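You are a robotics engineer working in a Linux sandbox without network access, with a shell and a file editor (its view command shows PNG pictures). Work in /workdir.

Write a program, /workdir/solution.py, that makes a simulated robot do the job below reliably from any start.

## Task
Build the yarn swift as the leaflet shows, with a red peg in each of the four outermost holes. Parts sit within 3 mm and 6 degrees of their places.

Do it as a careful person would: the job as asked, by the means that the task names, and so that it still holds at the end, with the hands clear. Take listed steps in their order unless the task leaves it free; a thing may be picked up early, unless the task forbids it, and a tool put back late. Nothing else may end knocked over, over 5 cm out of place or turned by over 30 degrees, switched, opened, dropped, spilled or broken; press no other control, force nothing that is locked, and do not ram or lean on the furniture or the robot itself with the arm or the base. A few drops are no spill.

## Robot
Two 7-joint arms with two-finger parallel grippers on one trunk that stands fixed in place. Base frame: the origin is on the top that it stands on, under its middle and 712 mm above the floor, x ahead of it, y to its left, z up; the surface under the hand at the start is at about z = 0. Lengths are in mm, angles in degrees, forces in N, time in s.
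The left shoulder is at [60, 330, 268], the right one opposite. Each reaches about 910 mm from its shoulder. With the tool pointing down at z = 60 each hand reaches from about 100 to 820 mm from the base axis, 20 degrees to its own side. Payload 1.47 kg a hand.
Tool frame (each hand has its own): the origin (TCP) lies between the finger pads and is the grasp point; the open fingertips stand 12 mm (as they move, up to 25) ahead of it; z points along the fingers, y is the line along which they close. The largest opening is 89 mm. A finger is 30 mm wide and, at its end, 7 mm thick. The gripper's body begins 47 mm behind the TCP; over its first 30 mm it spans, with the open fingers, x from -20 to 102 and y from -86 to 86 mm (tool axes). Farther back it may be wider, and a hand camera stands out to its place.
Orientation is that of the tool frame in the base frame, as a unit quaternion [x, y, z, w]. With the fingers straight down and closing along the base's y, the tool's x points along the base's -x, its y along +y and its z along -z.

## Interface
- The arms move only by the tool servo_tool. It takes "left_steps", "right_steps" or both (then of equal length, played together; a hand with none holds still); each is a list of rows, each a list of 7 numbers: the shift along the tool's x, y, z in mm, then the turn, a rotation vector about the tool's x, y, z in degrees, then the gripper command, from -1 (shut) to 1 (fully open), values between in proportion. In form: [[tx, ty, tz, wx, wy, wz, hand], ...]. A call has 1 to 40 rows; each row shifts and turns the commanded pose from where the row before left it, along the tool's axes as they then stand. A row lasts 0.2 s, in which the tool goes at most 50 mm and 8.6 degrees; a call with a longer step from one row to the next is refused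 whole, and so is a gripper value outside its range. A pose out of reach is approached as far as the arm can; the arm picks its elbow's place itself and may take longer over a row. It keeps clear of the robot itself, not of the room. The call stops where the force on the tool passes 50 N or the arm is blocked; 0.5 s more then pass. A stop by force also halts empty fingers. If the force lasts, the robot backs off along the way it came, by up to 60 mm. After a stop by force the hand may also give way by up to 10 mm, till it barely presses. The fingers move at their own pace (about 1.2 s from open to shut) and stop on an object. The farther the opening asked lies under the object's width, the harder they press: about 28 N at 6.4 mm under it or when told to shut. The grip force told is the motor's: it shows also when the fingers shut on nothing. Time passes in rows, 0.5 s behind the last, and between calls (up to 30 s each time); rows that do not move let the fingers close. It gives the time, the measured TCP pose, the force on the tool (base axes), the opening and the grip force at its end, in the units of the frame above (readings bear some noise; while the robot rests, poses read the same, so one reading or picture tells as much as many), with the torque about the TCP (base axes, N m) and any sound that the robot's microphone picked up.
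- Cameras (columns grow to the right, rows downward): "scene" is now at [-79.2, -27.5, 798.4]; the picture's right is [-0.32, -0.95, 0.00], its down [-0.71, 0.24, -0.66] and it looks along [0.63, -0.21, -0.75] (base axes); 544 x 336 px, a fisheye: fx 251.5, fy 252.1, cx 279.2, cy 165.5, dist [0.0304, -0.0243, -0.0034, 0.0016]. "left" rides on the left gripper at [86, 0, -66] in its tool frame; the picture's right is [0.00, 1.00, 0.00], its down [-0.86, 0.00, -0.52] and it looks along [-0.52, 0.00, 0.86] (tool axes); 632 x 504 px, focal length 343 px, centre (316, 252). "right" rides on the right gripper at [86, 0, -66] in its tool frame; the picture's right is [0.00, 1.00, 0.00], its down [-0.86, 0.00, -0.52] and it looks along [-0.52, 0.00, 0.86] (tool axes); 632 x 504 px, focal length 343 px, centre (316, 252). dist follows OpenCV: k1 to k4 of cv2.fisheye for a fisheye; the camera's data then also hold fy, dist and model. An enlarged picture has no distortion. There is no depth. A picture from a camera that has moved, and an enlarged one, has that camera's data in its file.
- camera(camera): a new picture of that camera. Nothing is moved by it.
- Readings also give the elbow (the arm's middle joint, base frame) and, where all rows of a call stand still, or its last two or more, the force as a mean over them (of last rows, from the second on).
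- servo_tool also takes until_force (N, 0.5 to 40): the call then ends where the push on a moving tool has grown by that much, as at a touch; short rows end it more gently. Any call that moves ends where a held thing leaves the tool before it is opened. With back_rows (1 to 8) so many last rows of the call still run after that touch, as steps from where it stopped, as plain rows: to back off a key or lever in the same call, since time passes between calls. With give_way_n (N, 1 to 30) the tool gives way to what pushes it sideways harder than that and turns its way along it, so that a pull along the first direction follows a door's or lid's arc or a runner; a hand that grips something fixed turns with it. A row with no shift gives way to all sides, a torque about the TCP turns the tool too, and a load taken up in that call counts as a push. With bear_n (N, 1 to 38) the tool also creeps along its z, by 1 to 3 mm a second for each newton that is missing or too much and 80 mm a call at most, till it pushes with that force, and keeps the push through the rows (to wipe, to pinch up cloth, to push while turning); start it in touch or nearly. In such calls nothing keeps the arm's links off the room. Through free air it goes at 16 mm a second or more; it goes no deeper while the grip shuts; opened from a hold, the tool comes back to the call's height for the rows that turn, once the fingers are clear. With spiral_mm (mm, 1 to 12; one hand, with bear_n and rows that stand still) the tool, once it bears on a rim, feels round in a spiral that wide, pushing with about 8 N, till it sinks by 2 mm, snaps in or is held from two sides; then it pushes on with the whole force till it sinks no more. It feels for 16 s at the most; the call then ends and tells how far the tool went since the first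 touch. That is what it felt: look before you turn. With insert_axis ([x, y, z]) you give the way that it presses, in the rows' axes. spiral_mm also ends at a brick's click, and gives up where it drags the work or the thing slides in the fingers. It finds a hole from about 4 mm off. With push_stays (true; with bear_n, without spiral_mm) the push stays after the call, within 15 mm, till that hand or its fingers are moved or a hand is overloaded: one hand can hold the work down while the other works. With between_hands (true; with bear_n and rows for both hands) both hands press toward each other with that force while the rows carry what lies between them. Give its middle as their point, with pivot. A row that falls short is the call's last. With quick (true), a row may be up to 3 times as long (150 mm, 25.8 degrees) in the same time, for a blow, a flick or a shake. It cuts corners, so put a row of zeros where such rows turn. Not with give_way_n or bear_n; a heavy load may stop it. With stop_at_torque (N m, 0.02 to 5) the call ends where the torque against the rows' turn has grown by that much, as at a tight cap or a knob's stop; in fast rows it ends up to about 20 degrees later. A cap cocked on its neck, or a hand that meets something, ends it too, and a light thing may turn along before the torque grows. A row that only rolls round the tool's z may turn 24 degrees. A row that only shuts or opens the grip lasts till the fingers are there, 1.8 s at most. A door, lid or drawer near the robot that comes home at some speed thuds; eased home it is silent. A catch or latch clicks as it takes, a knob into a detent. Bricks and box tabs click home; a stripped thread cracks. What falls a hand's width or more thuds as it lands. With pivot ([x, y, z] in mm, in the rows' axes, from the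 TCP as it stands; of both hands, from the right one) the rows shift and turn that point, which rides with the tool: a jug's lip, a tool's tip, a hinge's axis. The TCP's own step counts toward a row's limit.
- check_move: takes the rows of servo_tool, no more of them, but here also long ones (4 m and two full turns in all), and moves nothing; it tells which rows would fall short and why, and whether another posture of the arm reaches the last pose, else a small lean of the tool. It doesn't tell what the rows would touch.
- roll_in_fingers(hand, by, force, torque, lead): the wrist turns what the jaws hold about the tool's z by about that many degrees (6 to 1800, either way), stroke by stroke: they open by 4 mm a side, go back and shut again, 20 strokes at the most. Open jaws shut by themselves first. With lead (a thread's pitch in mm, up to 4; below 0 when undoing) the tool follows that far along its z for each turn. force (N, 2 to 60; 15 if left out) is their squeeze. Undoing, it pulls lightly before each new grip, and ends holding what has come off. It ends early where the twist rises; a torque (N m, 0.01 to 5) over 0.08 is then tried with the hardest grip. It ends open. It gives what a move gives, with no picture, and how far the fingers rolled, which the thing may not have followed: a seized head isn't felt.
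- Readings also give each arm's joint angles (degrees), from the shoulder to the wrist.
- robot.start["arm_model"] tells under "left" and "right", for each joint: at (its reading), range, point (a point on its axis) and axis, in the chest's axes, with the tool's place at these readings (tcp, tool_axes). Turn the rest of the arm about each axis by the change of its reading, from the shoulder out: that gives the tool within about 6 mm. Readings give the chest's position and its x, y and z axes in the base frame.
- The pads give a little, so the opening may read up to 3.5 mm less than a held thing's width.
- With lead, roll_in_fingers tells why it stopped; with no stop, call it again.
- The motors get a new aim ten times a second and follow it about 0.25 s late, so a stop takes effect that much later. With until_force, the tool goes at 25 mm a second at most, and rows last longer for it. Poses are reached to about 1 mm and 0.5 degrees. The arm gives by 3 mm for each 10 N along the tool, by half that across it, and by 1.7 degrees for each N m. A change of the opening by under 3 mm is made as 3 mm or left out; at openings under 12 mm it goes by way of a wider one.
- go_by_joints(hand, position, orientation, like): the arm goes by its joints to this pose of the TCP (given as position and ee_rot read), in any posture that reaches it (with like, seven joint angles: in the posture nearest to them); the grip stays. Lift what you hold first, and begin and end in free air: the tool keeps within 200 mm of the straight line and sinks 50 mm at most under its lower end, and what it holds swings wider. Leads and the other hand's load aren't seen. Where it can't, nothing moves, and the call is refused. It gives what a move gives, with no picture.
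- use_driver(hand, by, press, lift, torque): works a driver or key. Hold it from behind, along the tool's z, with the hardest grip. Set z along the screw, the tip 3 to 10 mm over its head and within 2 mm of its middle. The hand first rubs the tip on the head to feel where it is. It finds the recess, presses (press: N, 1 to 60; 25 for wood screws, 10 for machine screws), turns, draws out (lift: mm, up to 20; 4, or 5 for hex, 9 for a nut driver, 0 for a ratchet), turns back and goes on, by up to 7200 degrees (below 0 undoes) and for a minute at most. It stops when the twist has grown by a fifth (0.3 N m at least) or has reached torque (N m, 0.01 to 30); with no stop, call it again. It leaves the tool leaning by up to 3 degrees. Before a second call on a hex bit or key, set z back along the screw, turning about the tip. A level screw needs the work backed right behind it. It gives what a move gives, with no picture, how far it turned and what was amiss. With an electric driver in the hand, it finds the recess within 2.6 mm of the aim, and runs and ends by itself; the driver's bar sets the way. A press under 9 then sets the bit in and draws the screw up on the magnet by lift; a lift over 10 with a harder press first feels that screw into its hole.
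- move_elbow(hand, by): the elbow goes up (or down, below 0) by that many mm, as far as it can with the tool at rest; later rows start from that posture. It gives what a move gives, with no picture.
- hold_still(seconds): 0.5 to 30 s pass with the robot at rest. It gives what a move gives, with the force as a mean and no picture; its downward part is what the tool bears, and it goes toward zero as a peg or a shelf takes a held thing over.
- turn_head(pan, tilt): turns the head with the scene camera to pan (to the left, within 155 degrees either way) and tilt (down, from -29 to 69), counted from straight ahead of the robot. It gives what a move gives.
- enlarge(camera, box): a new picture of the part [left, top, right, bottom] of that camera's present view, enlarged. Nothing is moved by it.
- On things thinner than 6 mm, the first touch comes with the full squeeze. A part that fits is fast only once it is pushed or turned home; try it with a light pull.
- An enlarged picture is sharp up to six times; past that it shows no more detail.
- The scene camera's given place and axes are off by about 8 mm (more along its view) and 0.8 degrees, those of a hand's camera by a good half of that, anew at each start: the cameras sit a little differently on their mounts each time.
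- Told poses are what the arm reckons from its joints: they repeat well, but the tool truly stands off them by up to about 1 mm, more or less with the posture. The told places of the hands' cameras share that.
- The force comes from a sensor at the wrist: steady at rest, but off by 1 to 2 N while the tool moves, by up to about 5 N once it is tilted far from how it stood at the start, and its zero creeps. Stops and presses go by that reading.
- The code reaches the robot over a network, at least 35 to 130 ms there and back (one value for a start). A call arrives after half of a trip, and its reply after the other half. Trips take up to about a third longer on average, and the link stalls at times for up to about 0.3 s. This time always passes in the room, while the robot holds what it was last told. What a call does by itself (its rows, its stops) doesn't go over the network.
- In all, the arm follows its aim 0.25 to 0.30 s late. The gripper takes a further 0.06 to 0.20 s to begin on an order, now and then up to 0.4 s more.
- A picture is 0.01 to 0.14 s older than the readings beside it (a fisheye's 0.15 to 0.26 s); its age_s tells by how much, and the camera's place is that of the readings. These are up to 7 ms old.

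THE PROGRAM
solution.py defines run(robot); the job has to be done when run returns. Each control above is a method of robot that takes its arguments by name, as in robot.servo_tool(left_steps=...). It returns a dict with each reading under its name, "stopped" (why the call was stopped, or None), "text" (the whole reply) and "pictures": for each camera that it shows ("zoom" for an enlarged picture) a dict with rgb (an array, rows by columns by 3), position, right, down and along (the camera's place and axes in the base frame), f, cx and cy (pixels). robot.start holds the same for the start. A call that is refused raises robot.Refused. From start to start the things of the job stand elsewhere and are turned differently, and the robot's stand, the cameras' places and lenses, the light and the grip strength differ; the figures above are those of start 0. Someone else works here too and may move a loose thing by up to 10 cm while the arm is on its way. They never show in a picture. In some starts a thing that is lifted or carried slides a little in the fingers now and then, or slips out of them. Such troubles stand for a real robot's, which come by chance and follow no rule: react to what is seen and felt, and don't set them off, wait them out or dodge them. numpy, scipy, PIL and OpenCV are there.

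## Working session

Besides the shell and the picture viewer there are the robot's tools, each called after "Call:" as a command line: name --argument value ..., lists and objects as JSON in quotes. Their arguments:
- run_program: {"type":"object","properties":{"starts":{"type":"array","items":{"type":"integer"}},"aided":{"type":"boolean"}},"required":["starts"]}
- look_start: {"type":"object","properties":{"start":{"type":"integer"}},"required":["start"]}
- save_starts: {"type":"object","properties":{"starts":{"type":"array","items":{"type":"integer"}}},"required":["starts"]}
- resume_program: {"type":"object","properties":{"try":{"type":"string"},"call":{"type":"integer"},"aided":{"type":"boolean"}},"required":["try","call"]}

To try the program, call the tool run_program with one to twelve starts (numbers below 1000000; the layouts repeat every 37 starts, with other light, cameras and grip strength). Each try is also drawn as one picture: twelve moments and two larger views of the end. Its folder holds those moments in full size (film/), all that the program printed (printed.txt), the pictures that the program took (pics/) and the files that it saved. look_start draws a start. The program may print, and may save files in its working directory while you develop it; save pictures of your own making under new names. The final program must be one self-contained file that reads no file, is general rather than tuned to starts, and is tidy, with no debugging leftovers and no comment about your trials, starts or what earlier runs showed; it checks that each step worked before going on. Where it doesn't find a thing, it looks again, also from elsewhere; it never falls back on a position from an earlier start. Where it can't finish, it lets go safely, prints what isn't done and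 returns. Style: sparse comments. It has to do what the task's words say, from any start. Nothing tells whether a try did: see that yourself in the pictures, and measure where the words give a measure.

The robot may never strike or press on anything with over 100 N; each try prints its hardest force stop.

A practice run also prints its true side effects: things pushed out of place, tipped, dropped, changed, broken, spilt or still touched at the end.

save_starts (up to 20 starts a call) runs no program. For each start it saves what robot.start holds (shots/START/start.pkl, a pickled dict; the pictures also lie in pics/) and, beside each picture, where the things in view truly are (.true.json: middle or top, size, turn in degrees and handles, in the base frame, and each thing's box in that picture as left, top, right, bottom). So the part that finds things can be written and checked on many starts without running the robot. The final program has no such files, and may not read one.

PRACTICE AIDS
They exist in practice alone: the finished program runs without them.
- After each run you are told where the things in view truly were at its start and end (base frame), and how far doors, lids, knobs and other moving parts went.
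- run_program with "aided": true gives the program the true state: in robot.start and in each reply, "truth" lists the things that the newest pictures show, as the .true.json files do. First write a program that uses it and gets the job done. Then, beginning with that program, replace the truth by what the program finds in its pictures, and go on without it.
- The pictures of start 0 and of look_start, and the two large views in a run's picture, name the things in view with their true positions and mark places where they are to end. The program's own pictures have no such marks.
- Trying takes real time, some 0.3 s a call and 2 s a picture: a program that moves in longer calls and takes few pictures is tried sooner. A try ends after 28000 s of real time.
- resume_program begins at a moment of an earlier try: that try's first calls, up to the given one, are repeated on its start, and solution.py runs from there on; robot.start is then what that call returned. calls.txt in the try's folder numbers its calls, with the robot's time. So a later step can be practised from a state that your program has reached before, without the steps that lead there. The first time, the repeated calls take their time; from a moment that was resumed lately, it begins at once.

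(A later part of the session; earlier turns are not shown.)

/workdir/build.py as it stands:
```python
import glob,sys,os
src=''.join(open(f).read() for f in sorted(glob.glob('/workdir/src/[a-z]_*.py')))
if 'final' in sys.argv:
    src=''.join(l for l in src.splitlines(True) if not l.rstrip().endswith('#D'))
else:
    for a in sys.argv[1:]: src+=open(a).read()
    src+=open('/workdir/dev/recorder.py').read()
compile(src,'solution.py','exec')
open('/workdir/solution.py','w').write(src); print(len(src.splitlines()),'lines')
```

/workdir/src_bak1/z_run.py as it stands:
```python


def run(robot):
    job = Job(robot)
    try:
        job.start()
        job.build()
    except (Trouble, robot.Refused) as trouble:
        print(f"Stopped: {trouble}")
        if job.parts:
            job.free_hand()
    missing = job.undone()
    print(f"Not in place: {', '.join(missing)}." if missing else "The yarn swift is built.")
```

```bash
cd /workdir && cat src/f_bench.py; grep -l "no way for" runs/*/printed.txt | head -20
```

```text
# ---------------------------------------------------------------- the bench

FAINT, ENOUGH, SURE = 0.45, 0.58, 0.78  # shares of a shape's edges that the pictures bear out


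class Part:
    def __init__(self, name, shape, pose=None):
        self.name, self.shape, self.pose = name, shape, pose

    @property
    def solids(self):
        return [] if self.pose is None else [s.moved(self.pose) for s in self.shape.solids]

    @property
    def centre(self):
        return self.pose[:3, 3]


def level(pose):
    return shift(*pose[:3, 3]) @ turn(z=heading(pose[:, 0]))


class Seat:
    """A place for a part: on which other part, how placed on that, and how far it slides in."""

    def __init__(self, shape, base, offset, depth=0, beside=()):
        self.shape, self.base, self.offset, self.depth = shape, base, offset, depth
        self.beside = list(beside)

    def turned(self, symmetry):
        return Seat(self.shape, self.base, self.offset @ symmetry, self.depth, self.beside)

    @property
    def pose(self):
        if self.base is None:
            return self.offset
        if self.base.pose is None:
            return None
        pose = level(self.base.pose) @ self.offset
        return lifted(pose, (self.base.pose @ self.offset - pose)[2, 3])

    def is_near(self, part, across=8.0, along=100.0, tilt=20.0):
        if part.shape is not self.shape or part.pose is None or self.pose is None:
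            return False
        off = inv(self.pose if self.base is None else self.base.pose @ self.offset) @ part.pose
        upright = abs(off[2, 2]) if self.shape is COLLAR else off[2, 2]
        return norm(off[:2, 3]) < across and abs(off[2, 3]) < along \
            and upright > np.cos(np.radians(tilt))

    def holds(self, part):
        along = 4.0 if self.shape is PEG else 2.5
        tilt = 8.0 if self.shape is TEAL_ARM else 5.0  # a single peg may tip it
        return self.is_near(part, 4.5, along, tilt) and (self.shape.is_round or abs(
            wrap(heading(part.pose[:, 0]) - heading(self.pose[:, 0]), 180)) < 20)

    def leaning(self):
        """Poses of a pin that stands askew here."""
        tip = shift(z=self.shape.half[2])
        return [self.pose @ inv(tip) @ shift(z=tilt / 3) @ turn(z=way) @ turn(x=tilt) @ tip
                for tilt in range(6, 40, 4) for way in range(0, 360, 10)]


def loose_play(shape):
    """How far a searched pose may be off, in mm and degrees."""
    return 3, 3, 2, 3, 3, 0 if shape.is_round else 2


def is_green(tones):
    return (tones[..., 0] < -0.13) & (tones[..., 1] < -0.05) & (tones[..., 1] > -0.4)


def table_grid(pitch):
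    x, y = np.meshgrid(np.arange(0, 520, pitch), np.arange(-1000, 1000, pitch))
    return np.stack([x, y, np.full(x.shape, MAT_TOP)], -1)


def largest_patch(mask):
    mask = cv2.morphologyEx(mask.astype(np.uint8), cv2.MORPH_OPEN, np.ones((3, 3)))
    count, labels = cv2.connectedComponents(cv2.dilate(mask, np.ones((15, 15))))
    return (labels == np.bincount(labels.ravel(), mask.ravel(), count).argmax()) & (mask > 0)


def mat_from_head(robot):
    """Roughly where the green mat lies."""
    grid = table_grid(5)
    for pan in (0, -35, 35):
        robot.turn_head(pan=pan, tilt=62)
        robot.hold_still(seconds=0.5)
        picture = robot.camera(camera="scene")["pictures"]["scene"]
        axes = np.array([picture[k] for k in ("right", "down", "along")])
        rays = (grid - picture["position"]) @ axes.T
        off_axis = np.arctan2(norm(rays[..., :2]), rays[..., 2])[..., None]
        pixels = unit(rays[..., :2]) * off_axis * picture["f"] + (picture["cx"], picture["cy"])
        rgb = cv2.blur(np.asarray(picture["rgb"], np.float32), (3, 3))
        mat = largest_patch(is_green(log_tones(cv2.remap(rgb, np.float32(pixels), None,
                                                         cv2.INTER_LINEAR))))
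        if mat.sum() > 800:
            return grid[mat]
    raise Trouble("the green mat is not in sight")


def mat_in_views(views):
    """The pose that covers most green, and the share of the mat that is seen green there."""
    grid, found = table_grid(4), []
    for yaw in range(-10, 11):
        turned = shift(265) @ turn(z=yaw) @ shift(-265)
        green = np.zeros(grid.shape[:2], bool)
        for view in views:
            pixels = np.float32(view.project(apply(turned, grid)))
            green |= is_green(cv2.remap(view.tones, pixels, None, cv2.INTER_NEAREST))
        share = cv2.blur(cv2.blur(np.float32(green), (71, 191)), (5, 5))
        centre = apply(turned, grid.reshape(-1, 3)[share.argmax()])
        found.append((shift(*centre[:2]) @ turn(z=yaw), share.max()))
    return max(found, key=lambda result: result[1])


class Bench:
    """What is known of the things on the table, and the means to look at them and move there."""

    def __init__(self, robot):
        self.robot, self.arm, self.held = robot, None, None
        self.parts, self.stack, self.holes = [], [], []
        self.helping = []  # the other hand's solids, while it is over the mat
        self.false_finds, self.hunted_in_vain = [], []
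        self.setbacks = self.undoings = self.reversals = 0

    def start(self):
        readings = dict(self.robot.start)
        arms = [Arm(self.robot, name, readings) for name in ("left", "right")]
        patch = mat_from_head(self.robot)
        side = np.sign(patch[:, 1].mean())
        self.arm, self.idle = arms if side > 0 else arms[::-1]
        inner_end = side * np.percentile(side * patch[:, 1], 0.5)
        self.board = shift(np.percentile(patch[:, 0], 99) - 138, inner_end + side * 380)
        note('head', self.board[:3, 3])  #D
        self.park_idle_arm(-side)
        self.furnish()
        self.arm.move([lifted(self.arm.pose, max(0, 330 - self.arm.pose[2, 3]))])
        for _ in range(3):
            views = self.survey()
            self.board, share = mat_in_views(views)
            note('mat', untwist(self.board), share)  #D
            self.furnish()
            if share > 0.65 and self.calibrate(views):
                break
        else:
            raise Trouble("the board could not be measured")
        tones = np.vstack([view.tones[is_green(view.tones)] for view in views])
        self.tint = np.median(tones, 0)
        self.list_parts()
        self.take_stock(views)

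    def list_parts(self):
        self.foot = foot = Part("bottom foot", BOTTOM_FOOT, self.board @ JIG)
        self.spindle = Part("spindle", SPINDLE, self.board @ SPINDLE_STAND)
        plain, teal = Part("plain arm", PLAIN_ARM), Part("teal arm", TEAL_ARM)
        self.parts = [foot, Part("cross foot", CROSS_FOOT), self.spindle, Part("collar", COLLAR),
                      plain, teal] + [Part("peg", PEG, self.board @ at) for at in PEG_STANDS]
        self.stack = [Seat(CROSS_FOOT, foot, turn(z=90), 24),
                      Seat(SPINDLE, foot, shift(z=36), 20),
                      Seat(COLLAR, foot, shift(z=23), 68),
                      Seat(PLAIN_ARM, foot, shift(z=ARM_HEIGHT) @ turn(z=45), 46),
                      Seat(TEAL_ARM, plain, turn(z=90), 46)]
        self.holes = [Seat(PEG, bar, shift(side * PEG_HOLES[-1], 0, 40), 15)
                      for bar in (plain, teal) for side in (-1, 1)]

    def park_idle_arm(self, side):
        idle = self.idle
        outward = np.clip(side * (self.board[1, 3] - idle.base[1]) + 720, 0, 250)
        away = idle.to_polar(idle.pose)
        away[1], away[2] = min(away[1], 480), max(away[2], 300)
        away = idle.from_polar(away)
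        azimuth = side * np.degrees(np.arcsin(outward / 300))
        self.parked = idle.from_polar((azimuth, 300, 330, 0, 0, 0))
        idle.move([away] + idle.sweep(away, self.parked)[::2])

    def furnish(self):
        """The things that stay put: table and mat, stands, leaflet, walls, the robot itself."""
        def on_board(solids):
            return [solid.moved(self.board) for solid in solids]

        self.ground = [box((-1500, 1500), (-1500, 1500), (-200, 0))]
        self.ground += on_board([box((-140, 140), (-380, 380), (-100, MAT_TOP))])
        self.stands = [Seat(PEG, None, self.board @ at, 15) for at in PEG_STANDS]
        self.stands.append(Seat(SPINDLE, None, self.board @ SPINDLE_STAND, 22))
        self.blocks = on_board(
            [Solid(shift(*stand[:2, 3], 14), (12, 12, 8)) for stand in PEG_STANDS] +
            [Solid(shift(*SPINDLE_STAND[:2, 3], 17), (13, 13, 11))] +
            [box((-6, 46), (s * 98, s * 117), (6, 16)) for s in (-1, 1)])
        leaflet = [box((0, 40), (-213, 213), (-20, 40)), box((-4, 12), (-213, 213), (60, 304))]
        self.fixtures = on_board([solid.moved(shift(149) @ turn(y=28)) for solid in leaflet])
        self.leaflet_edge = self.fixtures[0]
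        self.fixtures += [post(-15, 0, 50, (0, 90)), post(-25, 0, 50, (90, 800))]
        self.keep_out = on_board([box((WALL_THINGS + 35, 600), (-600, 600), (190, 900)),
                                  box((WALL_THINGS, 600), (600, 1500), (170, 900)),
                                  box((WALL_THINGS, 600), (-1500, -600), (170, 900)),
                                  box((395, 600), (-1500, 1500), (0, 900)),
                                  box((240, 600), (-212, 212), (0, 170)),
                                  box((270, 600), (-212, 212), (170, 270)),
                                  box((-600, 600), (890, 1200), (0, 900))])
        self.keep_out.append(post(-10, 0, 61, (0, 95)))
        for x, y, _ in (self.arm.base, self.idle.base):
            self.fixtures += [post(x, y, 63, (0, 12)), post(x, y, 47, (0, 330)),
                              box((x - 150, x), (y - 35, y + 35), (0, 80))]
            self.keep_out += [post(x, y, 69, (0, 330)),
                              box((x - 150, x + 80), (y - 35, y + 35), (34, 90))]
        if self.idle.pose[2, 3] < 400:
            self.keep_out.append(box((-300, 105), (-90, 90), (-500, 15)).moved(self.idle.pose))

    def things(self, *but):
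        return self.blocks + [s for part in self.parts if part not in but for s in part.solids]

    def hiding(self, *but):
        return self.things(*but) + self.fixtures + self.helping

    def obstacles(self, *but):
        return self.things(*but) + self.fixtures + self.keep_out

    def from_wall(self, pose, points):
        """Level steps from a pose until the points are no longer under what hangs on the wall."""
        overhang = apply(inv(self.board) @ pose, points)[:, 0].max() - WALL_THINGS
        return [shift(-x) @ pose for x in np.arange(20, overhang + 40, 20) if overhang > 0]

    def routes(self, start, end, points, solids, floor=0.0):
        """Ways up, round the arm's base and down again, the lowest first."""
        way_out, way_in = ([pose] + self.from_wall(pose, points) for pose in (start, end))
        if not all(is_clear([pose], points, solids, 2) for pose in way_out[1:] + way_in[1:]):
            return
        start, end = way_out.pop(), way_in[-1]
        lowest = max(start[2, 3], floor)
        rooms = [solid.distance(apply(start, points)).min() for solid in solids]
        untouched = [solid for solid, room in zip(solids, rooms) if room > 0]
        solids = [solid.grown(min(0, room - 3)) if solid in self.keep_out else solid
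                  for solid, room in zip(solids, rooms)]
        for margin, rise in itertools.product((15, 7), (0, 20, 45, 75, 110, 160, 220)):
            a = lifted(start, lowest + rise - start[2, 3])
            b = lifted(end, max(0, lowest + rise - end[2, 3]))
            if not (is_clear(column(start, a[2, 3] - start[2, 3]), points, untouched, 0.0)
                    and is_clear(column(end, b[2, 3] - end[2, 3]), points, solids, 1.0)):
                continue
            for lag, bulge in itertools.product((0, 35, -35), (0, 40, -40, 90, -90, -170)):
                sweep = self.arm.sweep(a, b, bulge, lag)
                steps = np.arange(len(sweep))
                margins = np.minimum(margin, 2 + 5 * np.minimum(steps, steps[::-1]))
                if is_clear(sweep, points, solids + self.ground, margins) and (
                        bulge == lag == 0 or np.isfinite(max(map(self.arm.strain, sweep[1:-1])))):
                    yield way_out[1:] + [start] * bool(way_out) + sweep[::2] + way_in[::-1]

    def free_routes(self, end, opening):
        start = self.arm.pose
        floor = 200 if norm(start[:2, 3] - end[:2, 3]) > 60 else 0
        return self.routes(start, end, hand_points(opening), self.obstacles() + self.helping, floor)

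    def travel(self, routes, onward, stride):
        """Takes the first route that the arm can follow and go on from; tells if there is one."""
        for path in itertools.islice(routes, 8):
            if self.arm.can_follow(path, onward):
                self.arm.move(path, stride)
                return True
        note('no way')  #D
        return False

    def go(self, end):
        return (np.isfinite(self.arm.strain(end))
                and self.travel(self.free_routes(end, self.arm.opening), [], 45))

    def ease_shoulder(self):
        """Unwinds a shoulder that heads for its stops, from where the upper arm stands upright."""
        arm, azimuth = self.arm, -55 * np.sign(self.arm.base[1])
        if abs(arm.joints[2]) > 55 and self.go(arm.from_polar((azimuth, 480, 330, 0, 0, 0))):
            arm.raise_elbow()
            note('unwind', arm.joints)  #D
            for radius in (440, 380):
                arm.unwind(azimuth, radius, 330)
            note('unwound', arm.joints)  #D

    def survey(self, x=115, spin=None, span=330):
        """Views from above along the board; with a spin, from the side."""
        self.ease_shoulder()
        spots = [apply(self.board, (x, y, 330)) for y in np.linspace(-span, span, 3 + span // 200)]
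        if self.arm.pose[1, 3] > self.board[1, 3]:
            spots.reverse()
        self.arm.set_fingers(89)
        views = [self.arm.look() for spot in spots
                 if self.go(tool_pose(spot, heading(spot - self.arm.base) + spin if spin else 0))]
        if not views:
            raise Trouble("the hand can't get to where it sees the board")
        return views

    def calibrate(self, far_views):
        """Finds the camera's mount error and the board from the mat's outline and grid."""
        near_views, error = [], self.arm.mount_error
        for y, spin in ((60, 110), (0, 0), (-60, -110)):
            spot = apply(self.board, (40, y, 200))
            if self.go(tool_pose(spot, heading(spot - self.arm.base) + spin)):
                if not spin:
                    self.arm.raise_elbow()
                near_views.append(self.arm.look())
        all_views = far_views + near_views
        outline = [(MAT_EDGE, np.eye(4)), (BOTTOM_FOOT, JIG)] + [(PEG, p) for p in PEG_STANDS]

        def refine(guess, views, shapes, reaches, sigma=(4, 4, 8, 0.5, 0.5, 0.5, 1, 1, 0, 0, 0, 1)):
            def layout(x):
                error[:] = (guess + x)[:6]
                board = self.board @ twist((guess + x)[6:])
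                return [(view, shape, board @ at, ()) for view in views for shape, at in shapes]
            return guess + adjust(layout, sigma, reaches)

        for ahead in (0, -12, 12) if near_views[1:] else ():
            # Seen from all round, the mount error cancels out in the board's mean place.
            x = ahead * np.eye(12)[6]
            x = np.mean([refine(x, [view], outline, (25, 10, 4), (0,) * 6 + (10, 10, 6, 0, 0, 1))
                         for view in near_views], 0)
            x[8] = 0
            x = refine(x, all_views, outline, (16, 8, 4, 1.5))
            x = refine(x, all_views, [(MAT_GRID, np.eye(4))], (1.5, 1.5))
            board = self.board @ twist(x[6:])
            grid, foot = np.transpose([[support([(view, MAT_GRID, board, ())]),
                                        support([(view, BOTTOM_FOOT, board @ JIG, ())])]
                                       for view in near_views])
            rim = support([(view, MAT_EDGE, board, ()) for view in all_views])
            note('cal', x, untwist(board), grid, foot, '%.2f' % rim)  #D
            if grid.min() > 0.3 and rim > 0.3 and np.median(foot) > FAINT:
                self.board = board
                self.furnish()
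                return True
        return False

    def follow_board(self, views):
        """The board lies loose: if it was pushed, all that is on it is looked for further on."""
        board, others = self.board, self.hiding()
        for shape, reaches in ((MAT_EDGE, (20, 8, 3, 1)), (MAT_GRID, (1.5, 1.5))):
            share, motion = fit([(shape, board, others)], views, board, (6, 6, 0, 0, 0, 1), reaches)
            board = motion @ board
        note('board', '%.2f' % share, moved(self.board, board))  #D
        if share > 0.35:
            for part in self.parts:
                if part.pose is not None:
                    part.pose = board @ inv(self.board) @ part.pose
            self.board = board
            self.furnish()

    def fits(self, part, guesses, views, sigma=None, pivot=None):
        """The support and the pose found near each guess, the best first."""
        shape, others = part.shape, self.hiding(part)
        sigma = sigma or ((3, 3, 1.5, 1.5, 1.5, 0) if shape.is_round else (3, 3, 1.5, 0.7, 1, 2))
        found = []
        for guess in guesses:
            share, motion = fit([(shape, guess, others)], views,
                                guess if pivot is None else pivot, sigma)
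            found.append((share, motion @ guess))
        return sorted(found, key=lambda result: -result[0])

    def locate(self, part, guesses, views, sigma=None, pivot=None, least=ENOUGH):
        """Takes the pose near the guesses that the views bear out best; gives its support, or 0."""
        for share, pose in self.fits(part, guesses, views, sigma, pivot)[:1]:
            note('locate' if share > least else 'MISS', part.name, [v.id for v in views], len(guesses), '%.2f' % share, moved(guesses[0] if part.pose is None else part.pose, pose), truth(part, pose))  #D
            if share > least:
                part.pose = pose
                return share
        return 0.0

    def track(self, part, views):
        return part.pose is not None and self.locate(part, [part.pose], views)

    def inspect(self, part, guess, far_views):
        """Looks from near by, if the hand gets there, whether a part lies as guessed."""
        arm, centre, views = self.arm, guess[:3, 3], []
        offset = (centre - arm.base) * (1, 1, 0)
        x, y, _ = arm.base + unit(offset) * np.clip(norm(offset), 220, 620)
        for aside, spin in itertools.product((0, 100), (45, -45, 0, 110, -110)):
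            spot = np.array([min(x + aside, self.board[0, 3] + 115), y, 200])
            if len(views) < 2 and self.go(tool_pose(spot, heading(spot - arm.base) + spin)):
                views.append(arm.zoom(arm.look(), centre, part.shape.half.max() + 25))
        return self.locate(part, [guess, guess @ turn(x=180)], views or far_views,
                           loose_play(part.shape), least=ENOUGH if part.shape is SPINDLE else 0.68)

    def find(self, part, views):
        """Searches the views for a part: first where it belongs, then however it may lie."""
        shape = part.shape
        seats = [seat for seat in self.stack + self.holes + self.stands
                 if seat.shape is shape and seat.pose is not None
                 and not any(map(seat.is_near, self.parts))]
        yaws = range(-15, 16, 3) if shape is PLAIN_ARM else (0,)
        if self.locate(part, [seat.pose @ turn(z=yaw) for seat in seats for yaw in yaws], views):
            return
        twins = [solid for other in self.parts if other.shape.colour == shape.colour
                 for solid in other.solids]
        evidence = [Evidence(view, shape.colour, self.tint, self.things(), self.fixtures + twins)
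                    for view in views]
        corners = np.array([(-90, -650), (640, 650)]) + (0, self.board[1, 3])
        guesses = search(shape, evidence, lying(shape, evidence, *corners))
        if shape is PEG:
            guesses += search(shape, evidence, [pose for seat in seats for pose in seat.leaning()])
        if shape is not COLLAR:
            guesses += [guess @ turn(x=180) for guess in guesses]
        if shape is SPINDLE:
            guesses += search_by_top(shape, evidence, *corners)
        bearers = self.hiding() + self.ground
        found = [(share, pose) for share, pose in self.fits(part, guesses, views, loose_play(shape))
                 if share > 0.35 and not is_clear([pose], shape.body, bearers, 8)
                 and is_clear([pose], np.zeros((1, 3)), self.keep_out, -10)]
        for _ in range(min(3, len(found))):
            share, pose = max(((share - self.doubt(shape, pose), pose) for share, pose in found),
                              key=lambda result: result[0])
            note('find', part.name, len(guesses), '%.2f' % share, truth(part, pose))  #D
            if share > SURE and shape is not SPINDLE:
                part.pose = pose
            if part.pose is not None or share < 0.2 or self.inspect(part, pose, views):
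                return
            self.false_finds.append((shape, pose))

    def doubt(self, shape, pose):
        return 0.3 * any(other is shape and norm(place[:3, 3] - pose[:3, 3]) < 8
                         for other, place in self.false_finds)

    def forget(self, part):
        self.false_finds.append((part.shape, part.pose))
        part.pose = None

    def is_mounted(self, part):
        """Whether a part is on the hub, or stands in a hole or a stand, however badly."""
        return norm((part.centre - self.foot.centre)[:2]) < 8 or any(
            seat.is_near(part, 30, 20, 42) for seat in self.holes + self.stands)

    def is_filled(self, seat):
        return any(seat.holds(part) for part in self.parts if part is not self.held)

    def steps_done(self):
        return max((n for n, seat in enumerate(self.stack, 1) if self.is_filled(seat)), default=0)

    def built_parts(self):
        pegs = [part for part in self.parts
                if part is not self.held and any(hole.holds(part) for hole in self.holes)]
        return self.parts[:self.steps_done() + 1] + pegs

    def pegs_in(self, bar):
        return [peg for peg in self.built_parts()[6:]
                if abs(apply(inv(bar.pose), peg.centre)[1]) < 30]

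    def loose_parts(self):
        built = self.built_parts()
        return [part for part in self.parts if part not in built]

    def take_stock(self, views):
        """Measures all parts anew. Those in the jig and the hub may be hidden, but can't leave."""
        self.follow_board(views)
        captive = self.parts[:min(self.steps_done() + 1, 4)]
        lost = [part for part in self.parts if not self.track(part, views) and part not in captive]
        for part in lost:
            part.pose = None
        for part in lost:
            self.find(part, views)
runs/016_start13/printed.txt
runs/034_start30/printed.txt
runs/049_start94/printed.txt
runs/055_start111/printed.txt
runs/078_start151/printed.txt
runs/096_start168/printed.txt
```

```bash
cd /workdir && cat src/h_job.py src/z_run.py; diff -r src_bak16 src
```

```text
# ---------------------------------------------------------------- the job

class Job(Handler):
    def open_seats(self):
        """The seats that are to be filled next.

        The teal arm gets both its pegs first. A lone peg would tip an end that rests low.
        """
        done, pegs = self.steps_done(), self.stands[0].pose[:3, 3]
        if done < len(self.stack):
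            return [self.stack[done]]
        holes = [hole for hole in self.holes if not self.is_filled(hole)]
        holes = [hole for hole in holes if hole.base is holes[-1].base]
        firm = [hole for hole in holes if hole.base.pose[2, 0] * hole.offset[0, 3] > -TEAL_ROCK / 2]
        return sorted(firm or holes, key=lambda hole: -norm(hole.pose[:3, 3] - pegs))

    def room_for(self, seat):
        """The space that has to be free for a seat; for a bar, down to the mat."""
        pose = seat.pose if seat.base is self.foot or self.steps_done() > 3 else (
            self.stack[3].pose @ seat.offset)
        l, w, h = seat.shape.half
        return box((-l, l), (-w, w), (-h + 8 if seat.shape.is_round else -60, 100)).moved(pose)

    def free_stands(self, part):
        return [stand for stand in self.stands if stand.shape is part.shape
                and not any(stand.is_near(other) for other in self.parts if other is not self.held)]

    def free_spots(self, part):
        """Seats where a part can lie out of the way with the same side up, the best first."""
        shape, up = part.shape, part.pose[2, :3]
        if shape in PINS and is_upright(part.pose):
            return self.free_stands(part)
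        if shape.is_round:
            rest = turn(y=0 if is_upright(part.pose) else 90)
        else:
            rest = turn(x=90 * round(heading(up[::-1]) / 90))
        body = apply(rest, shape.body)
        places = np.array([shift(x, y) @ turn(z=yaw) for x in range(-110, 111, 22)
                           for y in range(-520, 521, 26) for yaw in range(0, 360, 30)])
        points = apply(places, body[::len(body) // 50 | 1])
        over_mat = (np.abs(points[..., :2]) < (150, 390)).all(-1).mean(1)
        places[:, 2, 3] = MAT_TOP * (over_mat > 0) - body[:, 2].min()
        poses = self.board @ places @ rest
        points = apply(poses, shape.body[::len(body) // 50 | 1])
        taken = self.obstacles(part) + [self.room_for(seat) for seat in self.stack]
        room = np.min([solid.distance(points).min(1) for solid in taken], 0)
        reach = norm(poses[:, :3, 3] - self.arm.base)
        scores = (np.minimum(room, 70 if shape.is_round else 45)
                  - norm(poses[:, :3, 3] - part.centre) / 25
                  - np.maximum(0, np.maximum(240 - reach, reach - 600)) / 2)
        scores[(room < 10) | (over_mat > 0) & (over_mat < 0.8)] = -np.inf
        spots = []
        while len(spots) < 16 and np.isfinite(scores.max()):
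            best = scores.argmax()
            spots.append(Seat(shape, None, poses[best]))
            scores[norm(points - points[best]).max(1) < 50] = -np.inf
        return spots

    def set_aside(self, part):
        note('set aside', part.name)  #D
        return self.transfer(part, self.free_spots(part))

    def clear_round(self, solids, margin, but):
        """Sets aside a loose part that lies within the margin of the solids, if there is one."""
        return any(self.set_aside(other) for other in self.loose_parts()
                   if other is not but and other.pose is not None
                   and not self.is_mounted(other)
                   and not is_clear([other.pose], other.shape.body, solids, margin))

    def uncover(self, part):
        """Takes off the pegs and the arms to get at a part that was seen under them before."""
        def is_under(pose):
            room = [self.room_for(seat) for seat in self.stack[3:]]
            return pose[2, 3] < 48 and not is_clear([pose], part.shape.body, room, 90)

        bars = self.built_parts()[4:6]
        seen = any(shape is part.shape and is_under(pose) for shape, pose in self.false_finds)
        if not (bars and seen and self.undoings < 2 and (part.pose is None or is_under(part.pose))):
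            return False
        print(f"Taking the arms off again to get at a {part.name}")
        self.undoings += 1
        self.setbacks, self.false_finds = 0, []
        if all(map(self.set_aside, sum(sorted(map(self.pegs_in, bars), key=len), []))):
            while bars and self.set_aside(bars.pop()):
                self.take_stock(self.survey())
                if part.pose is not None and (self.set_aside(part) or self.drag(part)):
                    break
        return True

    def hunt(self, part):
        """Looks for a part from other sides, and beyond the ends of the board."""
        for x, spin, span in ((115, None, 600), (-10, 75, 450), (-10, -75, 450), (115, None, 250)):
            self.take_stock(self.survey(x, spin, span))
            if part.pose is not None:
                return True
        self.hunted_in_vain.append(part)
        return False

    def fill(self, seats):
        """Does one thing toward filling one of the seats; tells whether there was any to do."""
        def urgency(part):
            if part.pose is None:
                return 4 if part in self.hunted_in_vain else -1
            return (2 * (not any(seat.is_near(part) for seat in seats))
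                    + any(stand.is_near(part) for stand in self.stands))

        self.ease_shoulder()
        wanted = [part for part in self.loose_parts() if part.shape is seats[0].shape]
        for part in sorted(wanted, key=urgency):
            note('=====', part.name)  #D
            if part.pose is None:
                is_first_hunt = part not in self.hunted_in_vain
                return self.hunt(part) or self.uncover(part) or is_first_hunt
            room = [self.room_for(seats[0])]
            if (self.clear_round(room, 4, part)
                    or self.transfer(part, seats)
                    or self.turn_over(part) and (self.transfer(part, seats) or self.set_aside(part))
                    or self.clear_round(part.solids, 40, part)
                    or self.clear_round(room, 30, part)
                    or self.set_aside(part)
                    or self.drag(part)
                    or self.uncover(part)):
                return True
            if not self.doubt(part.shape, part.pose):
                self.forget(part)
                return True
        return False

    def set_down(self):
        """Puts the held part back in a stand or on a free spot."""
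        self.close_look(None, apply(self.arm.pose, self.in_hand[:3, 3]))
        part, grip = self.held, inv(self.in_hand)
        for _, seat in sorted(self.puts(grip, self.free_spots(part)), key=lambda put: put[0])[:60]:
            if self.has_room(part, seat, grip, self.width) and self.carry(seat):
                return self.insert(seat)

    def free_hand(self):
        """Lets go of whatever is held, gently, and takes the hand up."""
        arm = self.arm
        with suppress(Trouble):
            self.dismiss_helper()
        with suppress(Trouble):
            if self.is_holding():
                self.set_down()
        with suppress(Trouble):
            if self.is_holding():
                arm.move([lifted(arm.pose, 25 - arm.pose[2, 3])], stride=4, touch=3)
        self.held = None
        if arm.grip_command == -1:
            arm.set_fingers(arm.opening + 12)
        for _ in range(2):
            with suppress(Trouble):
                arm.move([lifted(arm.pose, max(0, 220 - arm.pose[2, 3]))], stride=20)
                arm.raise_elbow()
                return

    def look_again(self):
        for x in (115, 80, 20):
            self.free_hand()
            with suppress(Trouble):
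                return self.take_stock(self.survey(x))
        raise Trouble("the board can't be looked over")

    def build(self):
        """Works until a fresh look shows all seats filled, or nothing more can be tried."""
        fresh, built = True, 0
        for _ in range(70):
            seats = self.open_seats()
            before, built = built, len(self.built_parts())
            self.setbacks = 0 if built > before else self.setbacks + 1
            if self.setbacks > 14:
                break
            try:
                if seats and self.fill(seats):
                    fresh = False
                    continue
                if fresh:
                    return
            except Trouble as trouble:
                print(f"Looking again: {trouble}")
                note('TROUBLE', trouble)  #D
            self.look_again()
            fresh = True
        raise Trouble("too many attempts have failed")

    def undone(self):
        return [part.name for part in self.loose_parts()] if self.parts else ["all parts"]


def run(robot):
    job = Job(robot)
    try:
        job.start()
        job.build()
        missing = job.undone()
    except (Trouble, robot.Refused) as trouble:
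        print(f"Stopped: {trouble}")
        if job.parts:
            job.free_hand()
        missing = job.undone() + ["the last check"]
    print(f"Not done: {', '.join(missing)}." if missing else "The yarn swift is built.")
diff -r src_bak16/b_shapes.py src/b_shapes.py
153c153
< SPINDLE = Turned("steel", [(4.1, -44), (6, -41), (6, 34.3), (3.8, 44)], [post(0, 0, 6, (-44, 44))])
---
> SPINDLE = Turned("steel", [(4.1, -44), (6, -41.5), (6, 39), (3.8, 44)], [post(0, 0, 6, (-44, 44))])
166a167
> WALL_THINGS = 270  # how far beyond the middle of the board they begin
diff -r src_bak16/f_bench.py src/f_bench.py
127c127
<         self.setbacks = self.undoings = 0
---
>         self.setbacks = self.undoings = self.reversals = 0
196,198c196,201
<         self.keep_out = on_board([box((270, 600), (-1500, 1500), (170, 900)),
<                                   box((370, 600), (-1500, 1500), (0, 900)),
<                                   box((240, 600), (-212, 212), (0, 120)),
---
>         self.keep_out = on_board([box((WALL_THINGS + 35, 600), (-600, 600), (190, 900)),
>                                   box((WALL_THINGS, 600), (600, 1500), (170, 900)),
>                                   box((WALL_THINGS, 600), (-1500, -600), (170, 900)),
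>                                   box((395, 600), (-1500, 1500), (0, 900)),
>                                   box((240, 600), (-212, 212), (0, 170)),
>                                   box((270, 600), (-212, 212), (170, 270)),
217a221,225
>     def from_wall(self, pose, points):
>         """Level steps from a pose until the points are no longer under what hangs on the wall."""
>         overhang = apply(inv(self.board) @ pose, points)[:, 0].max() - WALL_THINGS
>         return [shift(-x) @ pose for x in np.arange(20, overhang + 40, 20) if overhang > 0]
> 
219a228,231
>         way_out, way_in = ([pose] + self.from_wall(pose, points) for pose in (start, end))
>         if not all(is_clear([pose], points, solids, 2) for pose in way_out[1:] + way_in[1:]):
>             return
>         start, end = way_out.pop(), way_in[-1]
237c249
<                     yield sweep[::2] + [end]
---
>                     yield way_out[1:] + [start] * bool(way_out) + sweep[::2] + way_in[::-1]
366c378
<                            loose_play(part.shape), least=0.68)
---
>                            loose_play(part.shape), least=ENOUGH if part.shape is SPINDLE else 0.68)
381c393
<         corners = np.array([(-90, -650), (600, 650)]) + (0, self.board[1, 3])
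---
>         corners = np.array([(-90, -650), (640, 650)]) + (0, self.board[1, 3])
436c448
<         """Measures all parts anew. Those built in under the arms may be hidden, but can't leave."""
---
>         """Measures all parts anew. Those in the jig and the hub may be hidden, but can't leave."""
438,439c450
<         done = self.steps_done()
<         captive = self.parts[:min(done + 1, 4)] if done else []
---
>         captive = self.parts[:min(self.steps_done() + 1, 4)]
diff -r src_bak16/g_handle.py src/g_handle.py
127c127
<                 (1, -2), (15, 30, 60, 100), (0, 0.6), (3, 0), range(0, 360, 30)):
---
>                 (1, -2), (15, 30, 60, 100, 150), (0, 0.6), (3, 0), range(0, 360, 30)):
200c200
<             if doubtful and not distance and not self.helping:
---
>             if doubtful and not distance and not self.helping and self.reversals < 2:
202a203
>                     self.reversals += 1
207a209
>         self.reversals = 0
```

```bash
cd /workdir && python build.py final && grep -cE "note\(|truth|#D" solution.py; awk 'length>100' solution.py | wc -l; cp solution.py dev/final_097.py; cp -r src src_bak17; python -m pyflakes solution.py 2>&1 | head
```

```text
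2029 lines
0
0
python3.13: No module named pyflakes
```

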